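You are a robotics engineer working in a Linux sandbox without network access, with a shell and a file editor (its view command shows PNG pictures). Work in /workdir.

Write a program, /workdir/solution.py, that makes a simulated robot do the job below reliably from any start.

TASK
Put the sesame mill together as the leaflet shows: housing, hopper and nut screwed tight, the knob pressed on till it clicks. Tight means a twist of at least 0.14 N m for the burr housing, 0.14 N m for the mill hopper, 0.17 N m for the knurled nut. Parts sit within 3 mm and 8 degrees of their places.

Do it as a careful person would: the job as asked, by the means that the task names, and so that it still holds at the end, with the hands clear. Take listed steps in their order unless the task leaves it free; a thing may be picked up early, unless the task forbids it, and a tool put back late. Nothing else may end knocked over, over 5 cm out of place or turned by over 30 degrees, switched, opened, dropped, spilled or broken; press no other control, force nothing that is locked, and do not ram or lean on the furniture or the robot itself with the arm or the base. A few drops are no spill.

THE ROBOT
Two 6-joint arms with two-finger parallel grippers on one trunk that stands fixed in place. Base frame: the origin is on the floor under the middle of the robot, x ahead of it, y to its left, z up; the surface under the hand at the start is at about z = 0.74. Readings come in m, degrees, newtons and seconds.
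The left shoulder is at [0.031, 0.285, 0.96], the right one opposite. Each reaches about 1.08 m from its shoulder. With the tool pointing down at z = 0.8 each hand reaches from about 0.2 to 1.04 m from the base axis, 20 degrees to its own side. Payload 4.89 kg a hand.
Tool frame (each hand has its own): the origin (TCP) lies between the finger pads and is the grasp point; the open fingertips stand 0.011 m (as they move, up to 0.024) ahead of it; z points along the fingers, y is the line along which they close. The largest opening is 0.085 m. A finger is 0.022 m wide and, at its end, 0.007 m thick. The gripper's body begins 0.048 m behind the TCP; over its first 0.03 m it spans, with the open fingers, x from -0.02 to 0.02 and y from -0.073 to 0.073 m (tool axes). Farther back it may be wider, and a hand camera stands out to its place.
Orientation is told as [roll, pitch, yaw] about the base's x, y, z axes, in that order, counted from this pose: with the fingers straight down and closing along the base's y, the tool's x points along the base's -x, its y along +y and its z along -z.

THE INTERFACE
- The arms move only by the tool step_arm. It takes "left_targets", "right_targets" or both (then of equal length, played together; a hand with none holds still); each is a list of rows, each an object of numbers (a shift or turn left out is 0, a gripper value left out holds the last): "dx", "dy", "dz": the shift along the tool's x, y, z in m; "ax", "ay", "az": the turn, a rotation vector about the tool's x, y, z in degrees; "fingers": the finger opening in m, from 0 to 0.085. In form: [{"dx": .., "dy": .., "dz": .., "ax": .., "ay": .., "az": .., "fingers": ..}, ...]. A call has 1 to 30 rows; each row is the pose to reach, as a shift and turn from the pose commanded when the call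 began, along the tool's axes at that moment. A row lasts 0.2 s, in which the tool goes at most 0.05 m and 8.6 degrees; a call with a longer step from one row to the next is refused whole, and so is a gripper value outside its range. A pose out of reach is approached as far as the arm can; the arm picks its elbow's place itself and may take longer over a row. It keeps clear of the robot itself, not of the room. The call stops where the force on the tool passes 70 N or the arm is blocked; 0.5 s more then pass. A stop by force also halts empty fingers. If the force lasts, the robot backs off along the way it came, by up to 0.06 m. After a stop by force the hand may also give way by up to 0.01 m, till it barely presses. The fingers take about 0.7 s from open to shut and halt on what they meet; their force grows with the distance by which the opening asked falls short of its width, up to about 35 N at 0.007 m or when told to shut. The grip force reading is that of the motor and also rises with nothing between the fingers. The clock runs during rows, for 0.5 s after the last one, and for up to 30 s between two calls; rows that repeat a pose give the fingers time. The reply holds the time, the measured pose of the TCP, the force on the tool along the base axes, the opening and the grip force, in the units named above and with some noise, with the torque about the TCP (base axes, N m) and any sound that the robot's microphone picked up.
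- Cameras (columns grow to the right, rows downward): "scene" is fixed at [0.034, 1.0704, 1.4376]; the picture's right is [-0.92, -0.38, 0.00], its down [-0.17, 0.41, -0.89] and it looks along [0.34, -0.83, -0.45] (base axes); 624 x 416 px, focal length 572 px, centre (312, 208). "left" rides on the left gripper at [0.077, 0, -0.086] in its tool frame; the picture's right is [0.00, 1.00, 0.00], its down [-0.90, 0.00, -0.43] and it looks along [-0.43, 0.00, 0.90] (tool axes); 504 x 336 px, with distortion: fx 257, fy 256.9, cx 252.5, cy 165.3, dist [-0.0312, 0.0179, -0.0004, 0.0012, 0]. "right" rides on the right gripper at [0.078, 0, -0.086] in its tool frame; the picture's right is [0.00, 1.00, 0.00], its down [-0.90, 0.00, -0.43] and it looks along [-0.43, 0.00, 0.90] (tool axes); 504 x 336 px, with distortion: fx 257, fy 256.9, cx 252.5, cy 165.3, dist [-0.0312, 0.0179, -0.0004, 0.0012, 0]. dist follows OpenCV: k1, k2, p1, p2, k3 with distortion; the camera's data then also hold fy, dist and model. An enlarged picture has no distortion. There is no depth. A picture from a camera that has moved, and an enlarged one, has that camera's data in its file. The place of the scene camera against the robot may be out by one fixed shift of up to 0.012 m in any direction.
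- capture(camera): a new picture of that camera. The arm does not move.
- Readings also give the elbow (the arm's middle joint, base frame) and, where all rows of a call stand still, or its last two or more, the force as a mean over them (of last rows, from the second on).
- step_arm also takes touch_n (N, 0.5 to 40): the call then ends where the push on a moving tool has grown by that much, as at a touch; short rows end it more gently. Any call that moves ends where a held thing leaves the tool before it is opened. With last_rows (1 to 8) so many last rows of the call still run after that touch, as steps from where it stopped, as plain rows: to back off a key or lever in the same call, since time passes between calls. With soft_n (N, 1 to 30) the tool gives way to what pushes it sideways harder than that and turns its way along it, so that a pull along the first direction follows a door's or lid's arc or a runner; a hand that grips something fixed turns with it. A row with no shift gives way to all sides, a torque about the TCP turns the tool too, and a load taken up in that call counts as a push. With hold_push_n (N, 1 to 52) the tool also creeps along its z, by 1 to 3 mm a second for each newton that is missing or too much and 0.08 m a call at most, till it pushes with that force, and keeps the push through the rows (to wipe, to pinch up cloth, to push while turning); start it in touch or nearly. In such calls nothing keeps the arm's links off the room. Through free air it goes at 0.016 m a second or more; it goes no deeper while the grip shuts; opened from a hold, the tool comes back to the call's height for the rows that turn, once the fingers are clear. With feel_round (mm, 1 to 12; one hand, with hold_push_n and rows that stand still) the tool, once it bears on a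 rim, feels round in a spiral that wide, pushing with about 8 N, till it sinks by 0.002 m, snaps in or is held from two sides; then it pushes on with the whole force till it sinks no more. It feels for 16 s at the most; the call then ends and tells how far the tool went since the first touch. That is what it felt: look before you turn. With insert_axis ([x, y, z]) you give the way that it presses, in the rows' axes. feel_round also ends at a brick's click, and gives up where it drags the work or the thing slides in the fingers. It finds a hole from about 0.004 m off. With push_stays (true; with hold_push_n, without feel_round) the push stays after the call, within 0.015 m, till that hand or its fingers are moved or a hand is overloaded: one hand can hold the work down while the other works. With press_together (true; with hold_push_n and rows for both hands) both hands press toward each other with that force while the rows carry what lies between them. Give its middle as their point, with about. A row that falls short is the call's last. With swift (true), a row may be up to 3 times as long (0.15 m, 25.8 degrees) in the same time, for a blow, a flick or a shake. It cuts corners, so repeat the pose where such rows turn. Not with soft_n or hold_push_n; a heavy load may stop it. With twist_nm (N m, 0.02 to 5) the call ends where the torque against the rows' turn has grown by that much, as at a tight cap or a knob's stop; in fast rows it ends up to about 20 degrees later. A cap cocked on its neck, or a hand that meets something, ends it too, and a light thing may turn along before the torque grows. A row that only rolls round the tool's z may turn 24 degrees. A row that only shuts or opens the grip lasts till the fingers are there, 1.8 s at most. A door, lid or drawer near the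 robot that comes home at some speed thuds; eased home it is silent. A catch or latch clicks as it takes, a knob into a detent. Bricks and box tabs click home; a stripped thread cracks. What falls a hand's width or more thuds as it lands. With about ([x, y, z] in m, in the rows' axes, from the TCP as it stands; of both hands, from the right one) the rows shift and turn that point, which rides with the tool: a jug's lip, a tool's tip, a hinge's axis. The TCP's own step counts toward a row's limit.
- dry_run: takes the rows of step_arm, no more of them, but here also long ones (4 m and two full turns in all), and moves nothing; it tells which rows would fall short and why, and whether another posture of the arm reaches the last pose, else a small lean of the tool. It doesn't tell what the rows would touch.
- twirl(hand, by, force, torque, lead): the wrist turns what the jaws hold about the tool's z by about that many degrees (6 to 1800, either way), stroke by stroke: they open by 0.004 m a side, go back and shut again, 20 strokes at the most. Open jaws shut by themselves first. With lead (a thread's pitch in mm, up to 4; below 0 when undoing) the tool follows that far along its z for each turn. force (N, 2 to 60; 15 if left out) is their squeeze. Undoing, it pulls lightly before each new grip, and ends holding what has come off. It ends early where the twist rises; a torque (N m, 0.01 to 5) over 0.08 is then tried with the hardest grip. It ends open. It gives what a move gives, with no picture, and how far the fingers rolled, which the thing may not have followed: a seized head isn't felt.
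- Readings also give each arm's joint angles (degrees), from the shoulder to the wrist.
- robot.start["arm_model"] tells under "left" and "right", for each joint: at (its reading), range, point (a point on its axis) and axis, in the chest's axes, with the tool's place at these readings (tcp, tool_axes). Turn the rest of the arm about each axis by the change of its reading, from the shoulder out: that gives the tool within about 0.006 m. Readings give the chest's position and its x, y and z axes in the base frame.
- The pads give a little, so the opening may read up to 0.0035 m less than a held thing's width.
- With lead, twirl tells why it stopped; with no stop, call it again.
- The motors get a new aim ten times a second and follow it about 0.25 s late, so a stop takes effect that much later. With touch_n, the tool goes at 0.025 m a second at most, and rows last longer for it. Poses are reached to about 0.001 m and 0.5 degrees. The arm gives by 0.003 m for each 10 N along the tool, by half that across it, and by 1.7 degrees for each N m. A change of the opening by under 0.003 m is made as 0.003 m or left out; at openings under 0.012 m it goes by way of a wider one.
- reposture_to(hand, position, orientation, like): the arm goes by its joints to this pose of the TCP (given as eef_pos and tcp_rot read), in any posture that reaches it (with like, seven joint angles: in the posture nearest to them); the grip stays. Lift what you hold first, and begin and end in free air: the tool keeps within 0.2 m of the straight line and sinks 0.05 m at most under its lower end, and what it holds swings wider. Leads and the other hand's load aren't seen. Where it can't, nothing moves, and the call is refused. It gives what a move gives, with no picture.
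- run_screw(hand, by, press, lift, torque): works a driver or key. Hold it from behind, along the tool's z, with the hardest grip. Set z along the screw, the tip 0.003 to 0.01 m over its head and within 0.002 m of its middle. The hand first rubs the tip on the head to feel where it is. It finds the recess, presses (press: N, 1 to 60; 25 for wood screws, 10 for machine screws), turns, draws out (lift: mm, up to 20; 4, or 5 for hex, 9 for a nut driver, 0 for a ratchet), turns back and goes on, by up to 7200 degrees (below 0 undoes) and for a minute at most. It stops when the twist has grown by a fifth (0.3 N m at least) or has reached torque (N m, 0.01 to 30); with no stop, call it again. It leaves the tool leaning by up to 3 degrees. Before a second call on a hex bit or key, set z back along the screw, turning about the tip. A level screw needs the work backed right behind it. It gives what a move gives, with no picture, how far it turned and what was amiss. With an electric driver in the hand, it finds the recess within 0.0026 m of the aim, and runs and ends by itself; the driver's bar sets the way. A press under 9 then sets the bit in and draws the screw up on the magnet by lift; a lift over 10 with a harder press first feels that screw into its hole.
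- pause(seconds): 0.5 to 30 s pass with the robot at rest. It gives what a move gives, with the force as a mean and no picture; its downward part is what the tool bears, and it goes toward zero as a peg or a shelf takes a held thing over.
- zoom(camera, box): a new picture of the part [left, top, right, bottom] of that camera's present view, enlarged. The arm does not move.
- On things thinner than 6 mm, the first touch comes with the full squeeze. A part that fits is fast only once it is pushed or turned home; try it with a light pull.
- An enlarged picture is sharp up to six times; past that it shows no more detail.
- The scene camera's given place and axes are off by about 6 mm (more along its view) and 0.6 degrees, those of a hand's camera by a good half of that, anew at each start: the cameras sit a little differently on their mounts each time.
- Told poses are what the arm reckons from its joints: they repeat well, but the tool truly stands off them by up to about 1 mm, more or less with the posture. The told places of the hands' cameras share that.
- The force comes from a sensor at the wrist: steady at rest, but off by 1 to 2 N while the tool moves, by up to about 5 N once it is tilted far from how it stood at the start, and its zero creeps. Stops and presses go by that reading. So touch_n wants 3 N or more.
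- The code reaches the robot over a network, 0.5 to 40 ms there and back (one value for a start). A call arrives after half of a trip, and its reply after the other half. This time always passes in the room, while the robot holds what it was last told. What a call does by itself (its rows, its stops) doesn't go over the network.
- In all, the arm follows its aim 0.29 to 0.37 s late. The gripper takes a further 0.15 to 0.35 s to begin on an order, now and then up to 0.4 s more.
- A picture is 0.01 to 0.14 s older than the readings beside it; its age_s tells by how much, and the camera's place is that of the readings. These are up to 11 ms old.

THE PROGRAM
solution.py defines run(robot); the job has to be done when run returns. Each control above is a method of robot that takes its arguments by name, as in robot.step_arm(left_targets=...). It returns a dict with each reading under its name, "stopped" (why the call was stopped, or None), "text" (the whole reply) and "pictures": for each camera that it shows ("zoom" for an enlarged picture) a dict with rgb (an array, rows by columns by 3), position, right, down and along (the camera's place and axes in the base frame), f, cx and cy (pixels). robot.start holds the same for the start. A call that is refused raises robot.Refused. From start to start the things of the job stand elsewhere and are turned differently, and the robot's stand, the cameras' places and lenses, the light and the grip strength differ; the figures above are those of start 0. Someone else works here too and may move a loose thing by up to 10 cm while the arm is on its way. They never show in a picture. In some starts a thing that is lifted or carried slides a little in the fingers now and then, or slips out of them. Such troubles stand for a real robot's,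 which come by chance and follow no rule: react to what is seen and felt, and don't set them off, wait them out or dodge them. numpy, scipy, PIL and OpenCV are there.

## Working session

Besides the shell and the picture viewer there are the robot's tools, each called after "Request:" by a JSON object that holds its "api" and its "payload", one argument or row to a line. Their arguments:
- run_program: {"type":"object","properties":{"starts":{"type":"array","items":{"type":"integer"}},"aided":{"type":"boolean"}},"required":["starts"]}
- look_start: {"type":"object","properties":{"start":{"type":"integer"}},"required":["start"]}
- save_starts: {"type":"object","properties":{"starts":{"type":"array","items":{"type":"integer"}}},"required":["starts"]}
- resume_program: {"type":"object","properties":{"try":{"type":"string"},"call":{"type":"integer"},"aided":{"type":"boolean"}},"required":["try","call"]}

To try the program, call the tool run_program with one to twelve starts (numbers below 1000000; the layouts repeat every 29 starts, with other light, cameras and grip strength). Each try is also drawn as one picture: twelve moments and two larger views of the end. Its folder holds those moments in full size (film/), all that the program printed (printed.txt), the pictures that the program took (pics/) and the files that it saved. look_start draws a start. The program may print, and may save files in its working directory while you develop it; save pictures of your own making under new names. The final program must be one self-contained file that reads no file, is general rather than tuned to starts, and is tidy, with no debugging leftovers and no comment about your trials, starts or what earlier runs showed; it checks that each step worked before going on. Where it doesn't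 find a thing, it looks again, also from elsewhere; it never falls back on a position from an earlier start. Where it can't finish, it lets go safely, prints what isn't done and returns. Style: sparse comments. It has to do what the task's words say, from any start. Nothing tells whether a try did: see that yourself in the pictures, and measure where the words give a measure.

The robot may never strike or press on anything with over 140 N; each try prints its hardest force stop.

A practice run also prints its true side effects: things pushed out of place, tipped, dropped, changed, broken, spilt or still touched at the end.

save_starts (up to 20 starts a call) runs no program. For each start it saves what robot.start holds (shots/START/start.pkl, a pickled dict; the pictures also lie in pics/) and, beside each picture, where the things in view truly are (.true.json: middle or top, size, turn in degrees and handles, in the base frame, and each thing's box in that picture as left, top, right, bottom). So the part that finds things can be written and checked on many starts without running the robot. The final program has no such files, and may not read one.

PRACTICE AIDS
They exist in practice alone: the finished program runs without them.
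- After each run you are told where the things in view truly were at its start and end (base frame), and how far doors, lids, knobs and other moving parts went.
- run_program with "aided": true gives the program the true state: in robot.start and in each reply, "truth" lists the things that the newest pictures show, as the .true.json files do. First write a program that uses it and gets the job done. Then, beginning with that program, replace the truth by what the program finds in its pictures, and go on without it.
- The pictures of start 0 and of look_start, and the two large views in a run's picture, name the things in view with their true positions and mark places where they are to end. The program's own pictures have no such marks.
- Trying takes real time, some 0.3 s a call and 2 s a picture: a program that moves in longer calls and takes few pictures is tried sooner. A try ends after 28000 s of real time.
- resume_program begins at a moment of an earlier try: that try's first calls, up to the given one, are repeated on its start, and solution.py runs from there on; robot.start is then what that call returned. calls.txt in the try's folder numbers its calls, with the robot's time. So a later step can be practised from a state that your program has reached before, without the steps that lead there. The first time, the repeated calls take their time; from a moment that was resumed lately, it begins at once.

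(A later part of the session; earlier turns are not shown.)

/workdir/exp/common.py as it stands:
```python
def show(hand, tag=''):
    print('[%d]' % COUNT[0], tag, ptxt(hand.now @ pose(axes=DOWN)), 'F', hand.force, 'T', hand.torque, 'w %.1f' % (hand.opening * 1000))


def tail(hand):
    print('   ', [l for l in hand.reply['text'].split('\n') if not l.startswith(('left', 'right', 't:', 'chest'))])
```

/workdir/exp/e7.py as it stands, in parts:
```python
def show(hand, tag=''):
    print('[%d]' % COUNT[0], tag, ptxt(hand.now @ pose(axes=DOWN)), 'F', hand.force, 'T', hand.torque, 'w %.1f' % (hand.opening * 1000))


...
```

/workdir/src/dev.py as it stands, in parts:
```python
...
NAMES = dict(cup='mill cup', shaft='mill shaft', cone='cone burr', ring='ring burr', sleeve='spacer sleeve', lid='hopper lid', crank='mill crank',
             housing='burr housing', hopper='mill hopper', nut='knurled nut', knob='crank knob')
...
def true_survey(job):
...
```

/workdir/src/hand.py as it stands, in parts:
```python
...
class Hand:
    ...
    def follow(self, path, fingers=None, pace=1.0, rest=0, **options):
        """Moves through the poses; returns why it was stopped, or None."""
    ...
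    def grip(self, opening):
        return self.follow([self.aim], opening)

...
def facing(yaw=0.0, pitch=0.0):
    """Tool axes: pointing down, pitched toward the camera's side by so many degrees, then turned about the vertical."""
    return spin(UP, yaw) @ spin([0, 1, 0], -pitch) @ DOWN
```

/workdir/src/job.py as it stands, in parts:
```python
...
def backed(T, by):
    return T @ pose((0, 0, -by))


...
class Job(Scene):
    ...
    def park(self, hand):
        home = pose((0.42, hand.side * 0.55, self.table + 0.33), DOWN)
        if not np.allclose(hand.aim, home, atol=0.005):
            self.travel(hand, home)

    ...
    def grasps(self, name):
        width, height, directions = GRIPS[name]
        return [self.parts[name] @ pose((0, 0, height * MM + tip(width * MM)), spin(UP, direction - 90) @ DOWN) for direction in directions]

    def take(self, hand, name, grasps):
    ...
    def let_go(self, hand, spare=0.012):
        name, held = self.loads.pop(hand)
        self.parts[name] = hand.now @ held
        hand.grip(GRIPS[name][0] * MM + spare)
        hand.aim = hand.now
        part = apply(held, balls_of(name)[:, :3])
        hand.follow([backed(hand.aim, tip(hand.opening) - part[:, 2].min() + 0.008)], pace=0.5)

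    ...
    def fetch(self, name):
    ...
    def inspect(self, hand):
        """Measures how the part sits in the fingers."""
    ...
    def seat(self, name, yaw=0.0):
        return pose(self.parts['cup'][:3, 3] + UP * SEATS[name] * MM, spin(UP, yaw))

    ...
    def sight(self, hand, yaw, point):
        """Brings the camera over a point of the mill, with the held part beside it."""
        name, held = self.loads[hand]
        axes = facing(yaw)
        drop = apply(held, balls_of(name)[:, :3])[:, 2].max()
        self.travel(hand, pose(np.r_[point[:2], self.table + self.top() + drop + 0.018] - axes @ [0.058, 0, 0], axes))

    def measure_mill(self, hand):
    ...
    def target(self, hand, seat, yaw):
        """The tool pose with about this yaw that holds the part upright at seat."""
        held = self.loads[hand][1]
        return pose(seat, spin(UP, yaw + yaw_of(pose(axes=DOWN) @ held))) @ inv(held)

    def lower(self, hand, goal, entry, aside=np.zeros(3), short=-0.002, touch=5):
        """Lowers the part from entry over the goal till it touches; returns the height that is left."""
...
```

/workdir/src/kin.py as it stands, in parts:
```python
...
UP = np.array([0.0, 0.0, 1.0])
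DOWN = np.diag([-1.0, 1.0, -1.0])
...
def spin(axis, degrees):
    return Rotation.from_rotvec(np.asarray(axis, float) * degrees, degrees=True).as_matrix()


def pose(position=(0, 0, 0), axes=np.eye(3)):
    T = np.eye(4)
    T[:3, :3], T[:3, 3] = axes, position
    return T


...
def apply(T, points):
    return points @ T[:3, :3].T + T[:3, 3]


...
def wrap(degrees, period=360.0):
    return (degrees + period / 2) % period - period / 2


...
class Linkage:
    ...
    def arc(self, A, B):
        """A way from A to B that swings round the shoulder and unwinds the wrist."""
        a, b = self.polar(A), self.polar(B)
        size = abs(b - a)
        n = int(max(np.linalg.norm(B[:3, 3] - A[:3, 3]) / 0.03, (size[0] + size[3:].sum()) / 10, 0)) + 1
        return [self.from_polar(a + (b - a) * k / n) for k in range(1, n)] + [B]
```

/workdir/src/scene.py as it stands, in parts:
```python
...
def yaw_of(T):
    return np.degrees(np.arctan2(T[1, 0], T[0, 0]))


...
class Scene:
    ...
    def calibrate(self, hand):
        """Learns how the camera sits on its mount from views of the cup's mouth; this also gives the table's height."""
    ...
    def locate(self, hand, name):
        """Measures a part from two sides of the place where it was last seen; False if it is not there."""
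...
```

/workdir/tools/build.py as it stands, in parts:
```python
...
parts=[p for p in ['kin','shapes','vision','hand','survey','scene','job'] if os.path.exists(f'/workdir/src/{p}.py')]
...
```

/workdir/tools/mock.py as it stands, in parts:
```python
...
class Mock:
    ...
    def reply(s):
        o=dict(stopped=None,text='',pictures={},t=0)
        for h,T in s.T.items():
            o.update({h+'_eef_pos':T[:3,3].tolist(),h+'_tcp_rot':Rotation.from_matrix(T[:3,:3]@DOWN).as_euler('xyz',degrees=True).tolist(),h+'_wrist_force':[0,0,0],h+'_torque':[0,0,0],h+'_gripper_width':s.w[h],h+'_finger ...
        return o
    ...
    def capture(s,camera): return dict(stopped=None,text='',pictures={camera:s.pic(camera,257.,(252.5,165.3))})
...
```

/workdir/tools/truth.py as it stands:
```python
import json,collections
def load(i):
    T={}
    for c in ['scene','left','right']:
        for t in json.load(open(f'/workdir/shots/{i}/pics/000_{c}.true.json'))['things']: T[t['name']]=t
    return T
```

```bash
cd /workdir
cat exp/common.py - > exp/e7.py <<'E'


def heard(R):
    return [l for l in R.reply['text'].split('\n') if 'heard' in l]


def main(robot):
    job = Job(robot)
    true_survey(job)
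    L, R = job.hands

    def truth(cam, *names):
        t = {t['name']: t for t in robot.capture(camera=cam)['truth']}
        return ' '.join('%s%.0f/%.0f' % (k[0], t[NAMES[k]]['yaw'], t[NAMES[k]]['centre'][2] * 1000) for k in names if NAMES[k] in t)
    job.park(L)
    job.calibrate(R)
    # nut on the bare shaft
    R.hand = job.fetch('nut')
    job.locate(R, 'shaft')
    S = job.parts['shaft']
    job.inspect(R)
    top = apply(S, UP * 0.1075)
    goal = job.target(R, top - UP * 0.0102, 90)
    job.lower(R, goal, 0.011)
    yaw = 90 + wrap(yaw_of(S) + 90 - 90, 60)
    hold = backed(pose(apply(S, UP * 0.05), facing(yaw - 180, 52)), 0.014)
    L.follow(L.links.arc(L.aim, backed(hold, 0.12)), 0.03, rest=1)
    L.follow([hold], touch_n=4)
    L.grip(0)
    show(L, 'holder')
    print(truth('left', 'nut', 'shaft'))
    centre = top.copy()
    total = 0
    done = False
    for stroke in range(18):
        y0 = yaw_of(R.now @ pose(axes=DOWN))
        sweep = (y0 - 0 + 20) % 360 - 20
        if total < 1750:
            R.follow([R.aim @ pose(axes=spin(UP, sweep))], rest=1)
            total += sweep
            print('%.0f' % total, R.torque[2], R.force[2], '%.1f' % (R.now[2, 3] * 1000), truth('left', 'nut', 'shaft'), end=' | ')
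        else:
            print()
            for k in range(int(round(sweep / 10))):
                R.follow([R.aim @ pose(axes=spin(UP, 10))], pace=0.2, rest=1)
                total += 10
                print('%.0f' % total, R.torque[2], *heard(R), end=' | ')
                done = done or R.torque[2] > 0.25
            print(truth('left', 'nut', 'shaft'))
            if done:
                break
        R.grip(0.034)
        R.aim = R.now
        here = pose((*centre[:2], R.now[2, 3] - 0.0003), facing(0))
        R.follow([here])
        R.follow([here @ pose(axes=spin(UP, -85)), here @ pose(axes=spin(UP, -170))], rest=1)
        R.grip(0)
    for k in range(10):
        R.follow([R.aim @ pose(axes=spin(UP, -10))], pace=0.2, rest=1)
        print('back', R.torque[2], *heard(R), end=' | ')
    print(truth('left', 'nut', 'shaft'))
    job.let_go(R)
    L.grip(0.03)
    L.aim = L.now
    L.follow([backed(hold, 0.12)])
    job.park(L)
    job.parts['nut'] = pose(top - UP * 0.0102)
    # housing
    job.locate(R, 'housing')
    job.take(R, 'housing', job.grasps('housing'))
    job.sight(R, 0, job.parts['cup'][:3, 3])
    job.measure_mill(R)
    job.inspect(R)
    job.lower(R, job.target(R, job.seat('housing')[:3, 3], 0), 0.008)
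    centre = job.seat('housing')[:3, 3]
    total = 0
    for sweep in (110, 220, 100):
        R.follow([R.aim @ pose(axes=spin(UP, sweep / 2)), R.aim @ pose(axes=spin(UP, sweep))], hold_push_n=10, pace=0.6)
        total += sweep
        z = R.now[2, 3]
        print(total, R.torque[2], '%.1f' % (z * 1000), truth('right', 'housing', 'cup'))
        R.follow([backed(R.aim, 0.0045)], rest=1)
        R.grip(0.068)
        R.aim = R.now
        here = pose((*centre[:2], z), facing(yaw_of(R.now @ pose(axes=DOWN))))
        R.follow([here])
        R.follow([pose(here[:3, 3], facing(0)), pose(here[:3, 3], facing(110))], rest=1)
        R.grip(0)
    for k in range(40):
        R.follow([R.aim @ pose(axes=spin(UP, 5))] * 2, hold_push_n=30)
        total += 5
        print(total, R.torque[2], *heard(R), truth('right', 'housing', 'cup') if k % 5 == 4 else '', end=' | ')
    R.follow([backed(R.aim, 0.013)], rest=1)
    job.let_go(R)
E
python tools/build.py --exp exp/e7.py; python tools/mock.py 18 2>&1 | tail -5 | cut -c1-200
```

```text
    t = {t['name']: t for t in robot.capture(camera=cam)['truth']}
                               ~~~~~~~~~~~~~~~~~~~~~~~~~^^^^^^^^^
KeyError: 'truth'

calls 22 rows 213 pics 13
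```

```bash
cd /workdir && ls && wc -l src/*.py exp/*.py tools/*.py && cat exp/e7.py
```

```text
exp
geo18.pkl
pics
runs
shots
solution.py
src
start0
tools
   88 src/dev.py
   28 src/devmove.py
  102 src/hand.py
  307 src/job.py
  113 src/kin.py
  205 src/scene.py
  132 src/shapes.py
  156 src/vision.py
    6 exp/common.py
   46 exp/e1.py
   35 exp/e2.py
   24 exp/e3.py
   63 exp/e4.py
   66 exp/e5.py
   46 exp/e6.py
  100 exp/e7.py
   46 tools/base.py
   22 tools/build.py
   18 tools/dbg.py
   75 tools/mock.py
   16 tools/mont.py
   19 tools/showlog.py
    6 tools/truth.py
 1719 total
def show(hand, tag=''):
    print('[%d]' % COUNT[0], tag, ptxt(hand.now @ pose(axes=DOWN)), 'F', hand.force, 'T', hand.torque, 'w %.1f' % (hand.opening * 1000))


def tail(hand):
    print('   ', [l for l in hand.reply['text'].split('\n') if not l.startswith(('left', 'right', 't:', 'chest'))])


def heard(R):
    return [l for l in R.reply['text'].split('\n') if 'heard' in l]


def main(robot):
    job = Job(robot)
    true_survey(job)
    L, R = job.hands

    def truth(cam, *names):
        t = {t['name']: t for t in robot.capture(camera=cam)['truth']}
        return ' '.join('%s%.0f/%.0f' % (k[0], t[NAMES[k]]['yaw'], t[NAMES[k]]['centre'][2] * 1000) for k in names if NAMES[k] in t)
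    job.park(L)
    job.calibrate(R)
    # nut on the bare shaft
    R.hand = job.fetch('nut')
    job.locate(R, 'shaft')
    S = job.parts['shaft']
    job.inspect(R)
    top = apply(S, UP * 0.1075)
    goal = job.target(R, top - UP * 0.0102, 90)
    job.lower(R, goal, 0.011)
    yaw = 90 + wrap(yaw_of(S) + 90 - 90, 60)
    hold = backed(pose(apply(S, UP * 0.05), facing(yaw - 180, 52)), 0.014)
    L.follow(L.links.arc(L.aim, backed(hold, 0.12)), 0.03, rest=1)
    L.follow([hold], touch_n=4)
    L.grip(0)
    show(L, 'holder')
    print(truth('left', 'nut', 'shaft'))
    centre = top.copy()
    total = 0
    done = False
    for stroke in range(18):
        y0 = yaw_of(R.now @ pose(axes=DOWN))
        sweep = (y0 - 0 + 20) % 360 - 20
        if total < 1750:
            R.follow([R.aim @ pose(axes=spin(UP, sweep))], rest=1)
            total += sweep
            print('%.0f' % total, R.torque[2], R.force[2], '%.1f' % (R.now[2, 3] * 1000), truth('left', 'nut', 'shaft'), end=' | ')
        else:
            print()
            for k in range(int(round(sweep / 10))):
                R.follow([R.aim @ pose(axes=spin(UP, 10))], pace=0.2, rest=1)
                total += 10
                print('%.0f' % total, R.torque[2], *heard(R), end=' | ')
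                done = done or R.torque[2] > 0.25
            print(truth('left', 'nut', 'shaft'))
            if done:
                break
        R.grip(0.034)
        R.aim = R.now
        here = pose((*centre[:2], R.now[2, 3] - 0.0003), facing(0))
        R.follow([here])
        R.follow([here @ pose(axes=spin(UP, -85)), here @ pose(axes=spin(UP, -170))], rest=1)
        R.grip(0)
    for k in range(10):
        R.follow([R.aim @ pose(axes=spin(UP, -10))], pace=0.2, rest=1)
        print('back', R.torque[2], *heard(R), end=' | ')
    print(truth('left', 'nut', 'shaft'))
    job.let_go(R)
    L.grip(0.03)
    L.aim = L.now
    L.follow([backed(hold, 0.12)])
    job.park(L)
    job.parts['nut'] = pose(top - UP * 0.0102)
    # housing
    job.locate(R, 'housing')
    job.take(R, 'housing', job.grasps('housing'))
    job.sight(R, 0, job.parts['cup'][:3, 3])
    job.measure_mill(R)
    job.inspect(R)
    job.lower(R, job.target(R, job.seat('housing')[:3, 3], 0), 0.008)
    centre = job.seat('housing')[:3, 3]
    total = 0
    for sweep in (110, 220, 100):
        R.follow([R.aim @ pose(axes=spin(UP, sweep / 2)), R.aim @ pose(axes=spin(UP, sweep))], hold_push_n=10, pace=0.6)
        total += sweep
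        z = R.now[2, 3]
        print(total, R.torque[2], '%.1f' % (z * 1000), truth('right', 'housing', 'cup'))
        R.follow([backed(R.aim, 0.0045)], rest=1)
        R.grip(0.068)
        R.aim = R.now
        here = pose((*centre[:2], z), facing(yaw_of(R.now @ pose(axes=DOWN))))
        R.follow([here])
        R.follow([pose(here[:3, 3], facing(0)), pose(here[:3, 3], facing(110))], rest=1)
        R.grip(0)
    for k in range(40):
        R.follow([R.aim @ pose(axes=spin(UP, 5))] * 2, hold_push_n=30)
        total += 5
        print(total, R.torque[2], *heard(R), truth('right', 'housing', 'cup') if k % 5 == 4 else '', end=' | ')
    R.follow([backed(R.aim, 0.013)], rest=1)
    job.let_go(R)
```

```bash
cd /workdir && cat src/hand.py src/job.py
```

```text
class Failure(Exception):
    """A step that did not work."""


class Hand:
    """One arm with its gripper and camera."""

    def __init__(self, robot, name):
        self.robot, self.name = robot, name
        self.side = 1 if name == 'left' else -1
        self.links = Linkage(robot.start['arm_model'][name], np.array(robot.start['chest position']))
        self.read(robot.start)
        self.aim = self.now
        picture = robot.start['pictures'][name]
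        self.mount = inv(self.now) @ pose(picture['position'], camera_axes(picture))
        self.lens = picture['f'], np.array([picture['cx'], picture['cy']]), np.array(picture['rgb'].shape[1::-1])
        self.misfit = np.zeros(6)

    def read(self, reply):
        position, turns, self.force, self.torque, opening = (
            np.array(reply[f'{self.name}_{key}'], float) for key in ('eef_pos', 'tcp_rot', 'wrist_force', 'torque', 'gripper_width'))
        self.now = pose(position, Rotation.from_euler('xyz', turns, degrees=True).as_matrix() @ DOWN)
        self.opening = float(opening)
        self.reply = reply

    def call(self, control, **arguments):
        self.read(getattr(self.robot, control)(**arguments))
        return self.reply['stopped']

    def follow(self, path, fingers=None, pace=1.0, rest=0, **options):
        """Moves through the poses; returns why it was stopped, or None."""
        steps, A = [], self.aim
        for B in path:
            turn = turn_of(A[:3, :3].T @ B[:3, :3])
            most = 22 if np.hypot(*turn[:2]) < 1e-3 and np.allclose(A[:3, 3], B[:3, 3], atol=1e-6) else 8.4
            n = int(max(np.linalg.norm(B[:3, 3] - A[:3, 3]) / 0.045, np.linalg.norm(turn) / most) / pace) + 1
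            steps += [between(A, B, (k + 1) / n) for k in range(n)]
            A = B
        steps += [A] * rest
        for first in range(0, len(steps), 30):
            rows = []
            for B in steps[first:first + 30]:
                step = inv(self.aim) @ B
                rows.append(dict(zip(('dx', 'dy', 'dz', 'ax', 'ay', 'az'), np.r_[step[:3, 3], turn_of(step[:3, :3])].tolist())))
                if fingers is not None:
                    rows[-1]['fingers'] = float(np.clip(fingers, 0, 0.085))
            stopped = self.call('step_arm', **{f'{self.name}_targets': rows}, **options)
            astray = stopped or 'hold_push_n' in options or np.linalg.norm(self.now[:3, 3] - B[:3, 3]) > 0.004
            self.aim = self.now if astray else B
            if stopped:
                return stopped
        return None

    def swing(self, B, **options):
        return self.follow(self.links.arc(self.aim, B), **options)

    def grip(self, opening):
        return self.follow([self.aim], opening)

    def settle(self, B):
        """Takes out the small error that a move leaves."""
        for _ in range(3):
            error = inv(self.now) @ B
            if np.linalg.norm(error[:3, 3]) < 0.25 * MM and np.linalg.norm(turn_of(error[:3, :3])) < 0.25:
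                break
            self.aim = self.now
            self.follow([B], rest=1)
        self.aim = B

    def camera(self, tool):
        return tool @ self.mount @ pose(self.misfit[:3], spin(self.misfit[3:], 180 / np.pi))

    def viewpoint(self, point, axes, distance, above=18):
        """The tool pose with these axes from which the point shows that many degrees above the picture's middle."""
        camera = self.camera(pose(axes=axes))
        ray = camera[:3, :3] @ [0, -np.sin(np.radians(above)), np.cos(np.radians(above))]
        return pose(point - distance * ray - camera[:3, 3], axes)

    def shoot(self, point=None, radius=None):
        """A whole picture, or an enlarged one of a ball round the point."""
        if point is None:
            picture = self.robot.capture(camera=self.name)['pictures'][self.name]
        else:
            f, centre, size = self.lens
            q = apply(inv(self.camera(self.now)), point)
            half = np.clip(f * radius * np.linalg.norm(q) / q[2] ** 2, size[1] / 12, size[1] / 2.2) * size / size[1]
            middle = np.clip(centre + f * q[:2] / max(q[2], 0.01), half, size - half)
            box = np.round(np.r_[middle - half, middle + half]).astype(int).tolist()
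            picture = self.robot.zoom(camera=self.name, box=box)['pictures']['zoom']
        tool = pose(self.now[:3, 3], camera_axes(picture) @ self.mount[:3, :3].T)
        return Shot(picture, self.camera(tool), tool, self.opening)


def camera_axes(picture):
    return Rotation.from_matrix(np.column_stack([picture['right'], picture['down'], picture['along']])).as_matrix()


def facing(yaw=0.0, pitch=0.0):
    """Tool axes: pointing down, pitched toward the camera's side by so many degrees, then turned about the vertical."""
    return spin(UP, yaw) @ spin([0, 1, 0], -pitch) @ DOWN


# width, height of the fingertips over the part's foot, directions in which the jaws may close
ROUND = range(0, 360, 15)
GRIPS = {
    'housing': (58, 6, ROUND), 'shaft': (7, 72, range(0, 360, 60)), 'cone': (17, 15, range(0, 360, 60)), 'ring': (40.8, 18, ROUND),
    'sleeve': (15, 25, ROUND), 'hopper': (58, 30, ROUND), 'lid': (58, 8.5, ROUND), 'crank': (19, 3, (90,)),
    'nut': (24, 3.5, ROUND), 'knob': (24, 12, ROUND)}
# height of each part's foot in the finished mill
SEATS = {'cup': 0, 'housing': 38, 'shaft': 39.2, 'cone': 53, 'ring': 52.2, 'sleeve': 79, 'hopper': 60, 'lid': 103, 'crank': 124,
         'nut': 136.5, 'knob': 127.5}


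def backed(T, by):
    return T @ pose((0, 0, -by))


def turned(T, centre, degrees):
    """A pose turned about the vertical through centre."""
    return pose(centre, spin(UP, degrees)) @ pose(-centre) @ T


class Job(Scene):
    def __init__(self, robot):
        self.robot = robot
        super().__init__([Hand(robot, 'left'), Hand(robot, 'right')])
        self.left, self.right = self.hands
        self.mill = ['cup']

    def park(self, hand):
        home = pose((0.42, hand.side * 0.55, self.table + 0.33), DOWN)
        if not np.allclose(hand.aim, home, atol=0.005):
            self.travel(hand, home)

    def hand_for(self, name):
        hand = self.left if self.parts[name][1, 3] > 0 else self.right
        self.park(self.right if hand is self.left else self.left)
        return hand

    def merit(self, hand, G, opening, name):
        """How freely the open hand comes in to a part; below 0 where it does not."""
        poses, balls = [G, backed(G, 0.02), backed(G, 0.05)], self.body(hand, opening, False)
        floor, side = (self.room(hand, poses, balls, solids) / MM for solids in (self.floors(), self.things([name])))
        return min(floor, side) if min(floor, side) < 0.5 else 2 * min(floor, 3) + min(side, 8) + min(hand.links.slack(G), 20) / 5

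    def grasps(self, name):
        width, height, directions = GRIPS[name]
        return [self.parts[name] @ pose((0, 0, height * MM + tip(width * MM)), spin(UP, direction - 90) @ DOWN) for direction in directions]

    def take(self, hand, name, grasps):
        width = GRIPS[name][0] * MM
        options = [(self.merit(hand, G, width + spare, name) + spare / 0.008 - angle(G[:3, 0], DOWN[:, 0]) / 90, G, width + spare)
                   for G in grasps for spare in (0.018, 0.01)]
        merit, G, opening = max(options, key=lambda option: option[0])
        part = apply(inv(G) @ self.parts[name], balls_of(name)[:, :3])
        above = backed(G, tip(opening) - part[:, 2].min() + 0.01)
        self.travel(hand, above, opening)
        hand.settle(above)
        hand.follow([G], touch_n=4, rest=1)
        hand.settle(G)
        hand.grip(0)
        held = inv(hand.now) @ self.parts.pop(name)
        print('[%d] gripped' % COUNT[0], name, hand.opening, 'merit %.1f' % merit, ptxt(hand.now @ pose(axes=DOWN)))  # DEV
        self.loads[hand] = name, held
        hand.follow([shifted(hand.aim, UP * 0.025)], pace=0.5, rest=1)

    def let_go(self, hand, spare=0.012):
        name, held = self.loads.pop(hand)
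        self.parts[name] = hand.now @ held
        hand.grip(GRIPS[name][0] * MM + spare)
        hand.aim = hand.now
        part = apply(held, balls_of(name)[:, :3])
        hand.follow([backed(hand.aim, tip(hand.opening) - part[:, 2].min() + 0.008)], pace=0.5)

    def stand_up(self, hand, name):
        """Takes a lying part with the hand leaning one way, and sets it down on its foot with the hand leaning the other."""
        T, width, shape = self.parts[name], GRIPS[name][0] * MM, SHAPES[name]
        T = self.parts[name] = pose(T[:3, 3], posture(tilt_of(T), np.degrees(np.arctan2(T[1, 2], T[0, 2]))))
        spot = apply(T, shape.middle)
        plans = []
        for slant, flip in ((58, 180), (54, 180), (50, 180), (25, 0), (30, 0), (35, 0)):
            reach = 0.011 * np.sin(np.radians(slant)) + shape.height * 0.5 - 0.009
            grasps = [T @ backed(pose((depth * MM, 0, reach), facing(0, slant) @ spin(UP, flip)), tip(width)) for depth in range(5, -5, -1)]
            G = max(grasps, key=lambda G: self.merit(hand, G, width + 0.01, name))
            ease = self.merit(hand, G, width + 0.01, name)
            for yaw in range(0, 360, 30):
                P = pose((*spot[:2], self.level(spot)), spin(UP, yaw)) @ inv(T) @ G
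                plans.append((min(ease, self.merit(hand, P, width + 0.012, name)) - angle(G[:3, 0], P[:3, 0]) / 200, G, P))
        merit, G, P = max(plans, key=lambda plan: plan[0])
        print('stand up', merit, ptxt(G @ pose(axes=DOWN)), ptxt(P @ pose(axes=DOWN)))  # DEV
        self.take(hand, name, [G])
        self.travel(hand, shifted(P, UP * 0.015))
        self.inspect(hand)
        hand.follow([shifted(P, -UP * 0.003)], touch_n=3)
        self.let_go(hand)

    def level(self, point):
        on_board = any(board.distance(np.array([[*point[:2], self.table]]))[0] < 0 for board in self.floors()[1:])
        return self.table + on_board * BOARD[2]

    def fetch(self, name):
        hand = self.hand_for(name)
        self.locate(hand, name)
        if tilt_of(self.parts[name]) > 40:
            self.stand_up(hand, name)
            self.locate(hand, name)
        self.take(hand, name, self.grasps(name))
        return hand

    def inspect(self, hand):
        """Measures how the part sits in the fingers."""
        name, held = self.loads[hand]
        shape = SHAPES[name]
        shot = hand.shoot(apply(hand.now @ held, shape.middle), shape.reach + 0.004)
        T = fit(shape, shot.tool @ held, [shot], [0.7, 0.7, 1, 1, 1.5, 2], bool(shape.period), frame=shot.tool[:3, :3])
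        note('held', name, [shot], T, 'match %.2f %s -> %s' % (match(shape, T, [shot]), ptxt(pose(axes=DOWN) @ held), ptxt(pose(axes=DOWN) @ inv(shot.tool) @ T)))  # DEV
        self.loads[hand] = name, inv(shot.tool) @ T

    def seat(self, name, yaw=0.0):
        return pose(self.parts['cup'][:3, 3] + UP * SEATS[name] * MM, spin(UP, yaw))

    def top(self):
        return max(SEATS[name] * MM + SHAPES[name].height for name in self.mill)

    def others(self, name):
        return [(SHAPES[other], self.parts[other]) for other in self.mill if other != name]

    def sight(self, hand, yaw, point):
        """Brings the camera over a point of the mill, with the held part beside it."""
        name, held = self.loads[hand]
        axes = facing(yaw)
        drop = apply(held, balls_of(name)[:, :3])[:, 2].max()
        self.travel(hand, pose(np.r_[point[:2], self.table + self.top() + drop + 0.018] - axes @ [0.058, 0, 0], axes))

    def measure_mill(self, hand):
        widest = next(name for name in ('lid', 'hopper', 'housing', 'cup') if name in self.mill)
        shape, T, others = SHAPES[widest], self.parts[widest], self.others(widest)
        shot = hand.shoot(apply(T, UP * shape.height), 0.036)
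        found = slide(shape, T, shot, 0.008, others=others)[1]
        for name in self.mill:
            self.parts[name] = shifted(self.parts[name], found[:3, 3] - T[:3, 3])
        T, others = found, self.others(widest)
        found = fit(shape, T, [shot], [2, 2, 0.2, 0.05, 0.05, 0.1], others=others)
        if shape.period:
            found = fit(shape, find_key(shape, found, [shot], others), [shot], [1, 1, 0.2, 0.05, 0.05, 3], True, others, (0.7, 0.4, 0.3))
        note('mill', widest, [shot], found, 'match %.2f' % match(shape, found, [shot], others=others))  # DEV
        for name in self.mill:
            self.parts[name] = shifted(self.parts[name], (found[:3, 3] - T[:3, 3]) * [1, 1, 0])
        self.parts[widest][:3, :3] = spin(UP, yaw_of(found))

    def measure_shaft(self, hand):
        shape, others = SHAPES['tip'], []
        T = self.seat('shaft', yaw_of(self.parts['shaft']))
        shot = hand.shoot(apply(T, UP * shape.height), 0.01)
        T = slide(shape, T, shot, 0.005, 0.25 * MM)[1]
        T = fit(shape, T, [shot], [1, 1, 0.1, 0.05, 0.05, 0.1], spreads=(0.5, 0.3, 0.2))
        T = fit(shape, find_key(shape, T, [shot]), [shot], [1, 1, 0.1, 0.05, 0.05, 5], True, spreads=(0.3, 0.2, 0.15))
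        note('shaft', 'tip', [shot], T, 'match %.2f' % match(shape, T, [shot], True))  # DEV
        foot = self.seat('shaft')[:3, 3]
        axis = unit(apply(T, UP * shape.height) - foot)
        self.parts['shaft'] = pose(foot, spin(np.cross(UP, axis), 180 / np.pi) @ spin(UP, yaw_of(T)))

    def tool_yaw(self, hand, part_yaw, period, wanted=0.0):
        """The tool's yaw, nearest the wanted one, that brings the held part to a yaw."""
        return wanted + wrap(part_yaw - yaw_of(pose(axes=DOWN) @ self.loads[hand][1]) - wanted, period)

    def target(self, hand, seat, yaw):
        """The tool pose with about this yaw that holds the part upright at seat."""
        held = self.loads[hand][1]
        return pose(seat, spin(UP, yaw + yaw_of(pose(axes=DOWN) @ held))) @ inv(held)

    def lower(self, hand, goal, entry, aside=np.zeros(3), short=-0.002, touch=5):
        """Lowers the part from entry over the goal till it touches; returns the height that is left."""
        above = shifted(goal, aside + UP * (entry + 0.005))
        self.travel(hand, above)
        hand.settle(above)
        hand.follow([shifted(goal, aside + UP * (entry - 0.012)), shifted(goal, UP * short)] if entry > 0.02 else [shifted(goal, UP * short)], touch_n=touch, rest=1)
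        print('[%d] lowered' % COUNT[0], self.loads[hand][0], 'left %.1f' % ((hand.now[2, 3] - goal[2, 3]) / MM), hand.force)  # DEV
        return hand.now[2, 3] - goal[2, 3]

    def check(self, hand, name):
        shape, others = SHAPES[name], self.others(name)
        T = self.seat(name, yaw_of(self.parts[name])) if name != 'knob' else self.parts[name]
        shot = hand.shoot(apply(T, shape.middle), shape.reach + 0.008)
        poses = [fit(shape, shifted(T, UP * up * MM), [shot], [0.3, 0.3, 3, 0.5, 0.5, 1], others=others, spreads=(1, 0.6, 0.3)) for up in (0, 2.5, 5, 8, 12)]
        found = max(poses, key=lambda P: match(shape, P, [shot], others=others))
        note('check', name, [shot], found, 'match %.2f up %.1f' % (match(shape, found, [shot], others=others), (found[2, 3] - T[2, 3]) / MM))  # DEV
        self.parts[name] = T
        self.mill.append(name)

    def screw(self, hand, name, start, end, push, twist):
        """Turns the held part home in strokes between two yaws; the push keeps the mill from turning along."""
        width = GRIPS[name][0] * MM
        centre = apply(hand.now @ self.loads[hand][1], np.zeros(3))
        total = 0  # DEV
        for stroke in range(30):
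            hand.follow([hand.aim] * 3, hold_push_n=push)
            yaw = yaw_of(hand.now @ pose(axes=DOWN))
            sweep = (yaw - end + 20) % 360 - 20
            path = [turned(hand.aim, centre, -a) for a in np.linspace(0, sweep, int(sweep / 8) + 2)[1:]]
            stopped = None
            for first in range(0, len(path), 30):
                stopped = stopped or hand.follow(path[first:first + 30], hold_push_n=push, twist_nm=twist)
            total += (yaw - yaw_of(hand.now @ pose(axes=DOWN)) + 20) % 360 - 20  # DEV
            print('[%d] stroke' % COUNT[0], round(total), 'foot %.1f' % (((hand.now @ self.loads[hand][1])[2, 3] - self.seat(name)[2, 3]) / MM), hand.force, hand.torque, hand.opening)  # DEV
            if stopped:
                break
            height = hand.now[2, 3]
            hand.follow([backed(hand.aim, push * 0.45 * MM)], rest=1)
            hand.grip(width + 0.01)
            hand.aim = hand.now
            here = pose((*centre[:2], height), facing(yaw_of(hand.now @ pose(axes=DOWN))))
            hand.follow([here])
            hand.follow([turned(here, centre, (start - end) * k / 2) for k in (1, 2)], rest=1)
            hand.settle(pose(here[:3, 3], facing(start)))
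            hand.grip(0)
            part = pose((*centre[:2], height - apply(self.loads[hand][1], np.zeros(3))[2]))
            self.loads[hand] = name, inv(hand.now) @ part
        for k in range(3):  # DEV
            hand.follow([turned(hand.aim, centre, -1)], rest=2, hold_push_n=push)  # DEV
            print('   more', hand.force, hand.torque, ptxt(hand.now @ pose(axes=DOWN)))  # DEV
        hand.follow([backed(hand.aim, push * 0.45 * MM)], rest=1)

    def screw_on(self, name):
        hand = self.fetch(name)
        self.sight(hand, 0, self.parts['cup'][:3, 3])
        self.measure_mill(hand)
        self.inspect(hand)
        self.lower(hand, self.target(hand, self.seat(name)[:3, 3], 0), self.top() - SEATS[name] * MM)
        snapshot(self, name + '_on')  # DEV
        self.screw(hand, name, 110, -110, 18, 0.18)
        self.let_go(hand)
        self.check(hand, name)

    def set_in(self, name):
        hand = self.fetch(name)
        mate = {'cone': 'shaft', 'crank': 'shaft', 'ring': 'housing'}.get(name)
        wanted = self.tool_yaw(hand, 110, 360) if name == 'crank' else 0
        period = SHAPES[mate].period if mate else 0
        yaw = self.tool_yaw(hand, yaw_of(self.parts[mate]), period, wanted) if mate else 0
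        self.sight(hand, yaw, self.parts['cup'][:3, 3])
        self.measure_mill(hand)
        aside = np.zeros(3)
        if name in ('cone', 'sleeve', 'lid', 'crank'):
            self.measure_shaft(hand)
            aside = self.parts['shaft'][:3, 2] * [1, 1, 0] * 0.1
        self.inspect(hand)
        yaw = self.tool_yaw(hand, yaw_of(self.parts[mate]), period, yaw) if mate else 0
        goal = self.target(hand, self.seat(name)[:3, 3], yaw)
        palm = self.table + self.top() + 0.0015 - (goal[2, 3] + 0.048) if name != 'shaft' else -1
        self.lower(hand, goal, self.top() - SEATS[name] * MM, aside, max(palm, -0.002))
        self.let_go(hand)
        self.check(hand, name)

    def screw_nut(self):
        hand = self.fetch('nut')
        helper = self.right if hand is self.left else self.left
        direction = yaw_of(self.parts['crank'])
        yaw = wrap(direction)
        self.sight(hand, yaw, self.parts['cup'][:3, 3])
        self.measure_mill(hand)
        self.measure_shaft(hand)
        self.inspect(hand)
        goal = self.target(hand, apply(self.parts['shaft'], UP * 0.1) * [1, 1, 0] + UP * self.seat('nut')[2, 3], yaw)
        self.lower(hand, goal, 0.011)
        snapshot(self, 'nut_on')  # DEV
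        hold = backed(pose(apply(self.parts['crank'], np.array([0.057, 0, 0.002])), facing(direction - 180, 52)), 0.014)
        above = backed(hold, 0.05)
        self.travel(helper, above, 0.04)
        helper.follow([hold], touch_n=4)
        helper.grip(0)
        print('holder', helper.opening, helper.force)  # DEV
        snapshot(self, 'nut_held')  # DEV
        for k in range(3):
            hand.call('twirl', hand=hand.name, by=900, force=15, torque=0.25, lead=1)
            print('[%d] twirl' % COUNT[0], ptxt(hand.now @ pose(axes=DOWN)), hand.force, hand.torque, hand.opening, hand.reply['text'].split('chest axes')[1].split('\n')[1:])  # DEV
            if hand.reply['stopped'] or 'twist' in hand.reply['text']:
                break
        hand.aim = hand.now
        snapshot(self, 'nut_tight')  # DEV
        self.let_go(hand)
        helper.grip(0.04)
        helper.aim = helper.now
        helper.follow([above], pace=0.5)
        self.check(hand, 'nut')
        self.park(helper)

    def press_knob(self):
        hand = self.fetch('knob')
        pin = apply(self.parts['crank'], np.array([PIN, 0, 0.0035]))
        self.sight(hand, 0, pin)
        shape = SHAPES['crank']
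        shot = hand.shoot(pin, 0.03)
        T = fit(shape, self.parts['crank'], [shot], [1, 1, 0.2, 0.1, 0.1, 3], True, self.others('crank'))
        note('pin', 'crank', [shot], T)  # DEV
        self.parts['crank'] = T
        self.inspect(hand)
        goal = self.target(hand, apply(T, np.array([PIN, 0, 0.0035])), 0)
        self.lower(hand, goal, 0.016)
        snapshot(self, 'knob_on')  # DEV
        for push in (8, 14, 20, 26, 32):
            hand.follow([hand.aim] * 5, hold_push_n=push)
            print('[%d] press' % COUNT[0], push, 'left %.1f' % ((hand.now[2, 3] - goal[2, 3]) / MM), hand.force, ptxt(hand.now @ pose(axes=DOWN)), hand.reply['text'].split('\n')[-2:])  # DEV
        hand.follow([backed(hand.aim, 0.014)], rest=1)
        self.inspect(hand)
        self.let_go(hand)
        self.check(hand, 'knob')
```

Request:
{"api": "run_program", "payload": {
  "starts": [18],
  "aided": true
}}

```text
start 18: the program ran to its end; ended at 403 s after 282 calls; force stops 0; side effects: none; picture: runs/019_start18/film.png
truly, at the start (base frame, m): mill cup middle [0.623, -0.077, 0.763], turned 54.0 degrees; mill shaft middle [0.64, 0.159, 0.803], turned -94.0 degrees; cone burr middle [0.607, 0.293, 0.762], turned -23.0 degrees; ring burr middle [0.748, 0.255, 0.752], turned 77.0 degrees; spacer sleeve middle [0.501, 0.447, 0.762], turned -14.0 degrees; hopper lid middle [0.498, -0.432, 0.757], turned 4.0 degrees; mill crank middle [0.664, -0.311, 0.768], turned -94.0 degrees; burr housing middle [0.462, 0.237, 0.764], turned 163.0 degrees; mill hopper middle [0.68, -0.442, 0.774], turned 82.0 degrees; knurled nut middle [0.571, -0.325, 0.757], turned -170.0 degrees; crank knob middle [0.676, -0.206, 0.752], turned -54.0 degrees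; crank board middle [0.571, -0.343, 0.749], turned -94.0 degrees; burr board middle [0.556, 0.246, 0.752], turned -94.0 degrees; mill leaflet middle [0.855, -0.01, 0.873], turned -91.0 degrees
truly, at the end (base frame, m): mill cup middle [0.624, -0.076, 0.763], turned -81.0 degrees; mill shaft middle [0.637, 0.16, 0.803], turned -133.0 degrees; cone burr middle [0.607, 0.294, 0.762], turned -23.0 degrees; spacer sleeve middle [0.501, 0.447, 0.762], turned -14.0 degrees; hopper lid middle [0.498, -0.432, 0.757], turned 4.0 degrees; mill crank middle [0.664, -0.311, 0.768], turned -94.0 degrees; burr housing middle [0.624, -0.076, 0.794], turned -107.0 degrees; mill hopper middle [0.68, -0.442, 0.774], turned 82.0 degrees; knurled nut middle [0.632, 0.159, 0.853], turned -117.0 degrees; crank knob middle [0.676, -0.206, 0.752], turned -54.0 degrees; mill leaflet middle [0.855, -0.01, 0.873], turned -91.0 degrees; crank board middle [0.571, -0.343, 0.749], turned -94.0 degrees; burr board middle [0.557, 0.247, 0.752], turned -94.0 degrees
 | 260 0.01 1.0 878.5 n20/859 s-93/803 | 430 0.03 0.2 877.9 n-150/859 s-93/803 | 600 0.03 0.0 877.8 n40/858 s-93/803 | 770 0.02 0.2 877.2 n-130/858 s-93/803 | 941 0.05 -0.1 876.7 n59/857 s-93/803 | 1111 0.02 1.6 876.6 n-112/857 s-92/803 | 1282 0.01 3.3 877.1 n77/856 s-92/803 | 1453 0.04 2.9 877.1 n-94/856 s-92/803 | 1622 0.05 0.7 876.0 n97/855 s-92/803 | 1793 0.09 4.4 876.3 n-74/855 s-92/803 | 
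1803 0.0 | 1813 0.0 | 1823 0.09 | 1833 0.07 | 1843 0.03 | 1853 0.02 | 1863 0.04 | 1873 0.04 | 1883 0.05 | 1893 0.04 | 1903 0.04 | 1913 0.04 | 1923 0.04 | 1933 0.03 | 1943 0.05 | 1953 0.06 | 1963 0.09 | n117/854 s-92/803

1973 0.03 | 1983 0.03 | 1993 0.01 | 2003 0.0 | 2013 0.03 | 2023 0.04 | 2033 0.05 | 2043 0.02 | 2053 0.02 | 2063 0.03 | 2073 0.01 | 2083 0.01 | 2093 0.04 | 2103 0.04 | 2113 0.03 | 2123 0.01 | 2133 0.01 | n-49/854 s-92/803

2143 0.1 | 2153 0.15 | 2163 0.27 | 2173 0.23 | 2183 0.19 | 2193 0.1 | 2203 0.07 | 2213 -0.03 | 2223 0.1 | 2233 0.21 | 2243 0.17 | 2253 0.1 | 2263 0.1 | 2273 0.03 | 2283 0.12 | 2293 0.2 | 2303 0.16 | n146/854 s130/803
back -0.05 | back -0.13 | back -0.2 | back -0.18 | back -0.17 | back -0.09 | back -0.06 | back -0.04 | back -0.18 | back -0.21 | n-117/854 s-133/803
[192] locate housing (463.0 236.9 748.9 t0.0>60 y-16.5) match 0.74 free (463.0 236.9 749.0 t0.0>-4 y90.0)
[201] gripped housing 0.0577 merit 20.2 (463.0 236.8 774.0 t0.4>-58 y-1.2)
[204] mill cup (622.5 -77.6 739.5 t0.0>4 y0.0) match 0.64
[205] held housing (680.8 -78.1 802.2 t0.5>140 y-15.4) match 0.70 (0.1 -0.1 -25.1 t0.4>124 y-15.3) -> (0.1 -0.6 -25.6 t0.6>144 y-15.2)
[210] STOP stopped in row 2 (right hand): the force on the tool changed by as much as was asked; the commanded pose now lies on the row's line, as far along as the tool got
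[210] lowered housing left 4.4 [-0.1  0.5  1.1]
110 0.02 807.1 h55/797 c53/763
330 0.04 806.3 h-164/795 c41/763
430 0.03 805.6 h96/794 c40/763
435 0.05  | 440 0.04  | 445 0.02  | 450 0.03  | 455 0.01 h70/794 c39/763 | 460 0.03  | 465 0.25  | 470 0.4  | 475 0.38  | 480 0.38 h44/794 c29/763 | 485 0.39  | 490 0.33  | 495 0.25  | 500 0.21  | 505 0.4 h19/794 c17/763 | 510 0.33  | 515 0.39  | 520 0.44  | 525 0.46  | 530 0.39 h-6/794 c1/763 | 535 0.38  | 540 0.34  | 545 0.41  | 550 0.38  | 555 0.25 h-31/794 c-14/763 | 560 0.38  | 565 0.4  | 570 0.47  | 575 0.52  | 580 0.5 h-56/794 c-33/763 | 585 0.53  | 590 0.52  | 595 0.54  | 600 0.56  | 605 0.54 h-81/794 c-55/763 | 610 0.54  | 615 0.56  | 620 0.53  | 625 0.53  | 630 0.6 h-106/794 c-80/763 |
```

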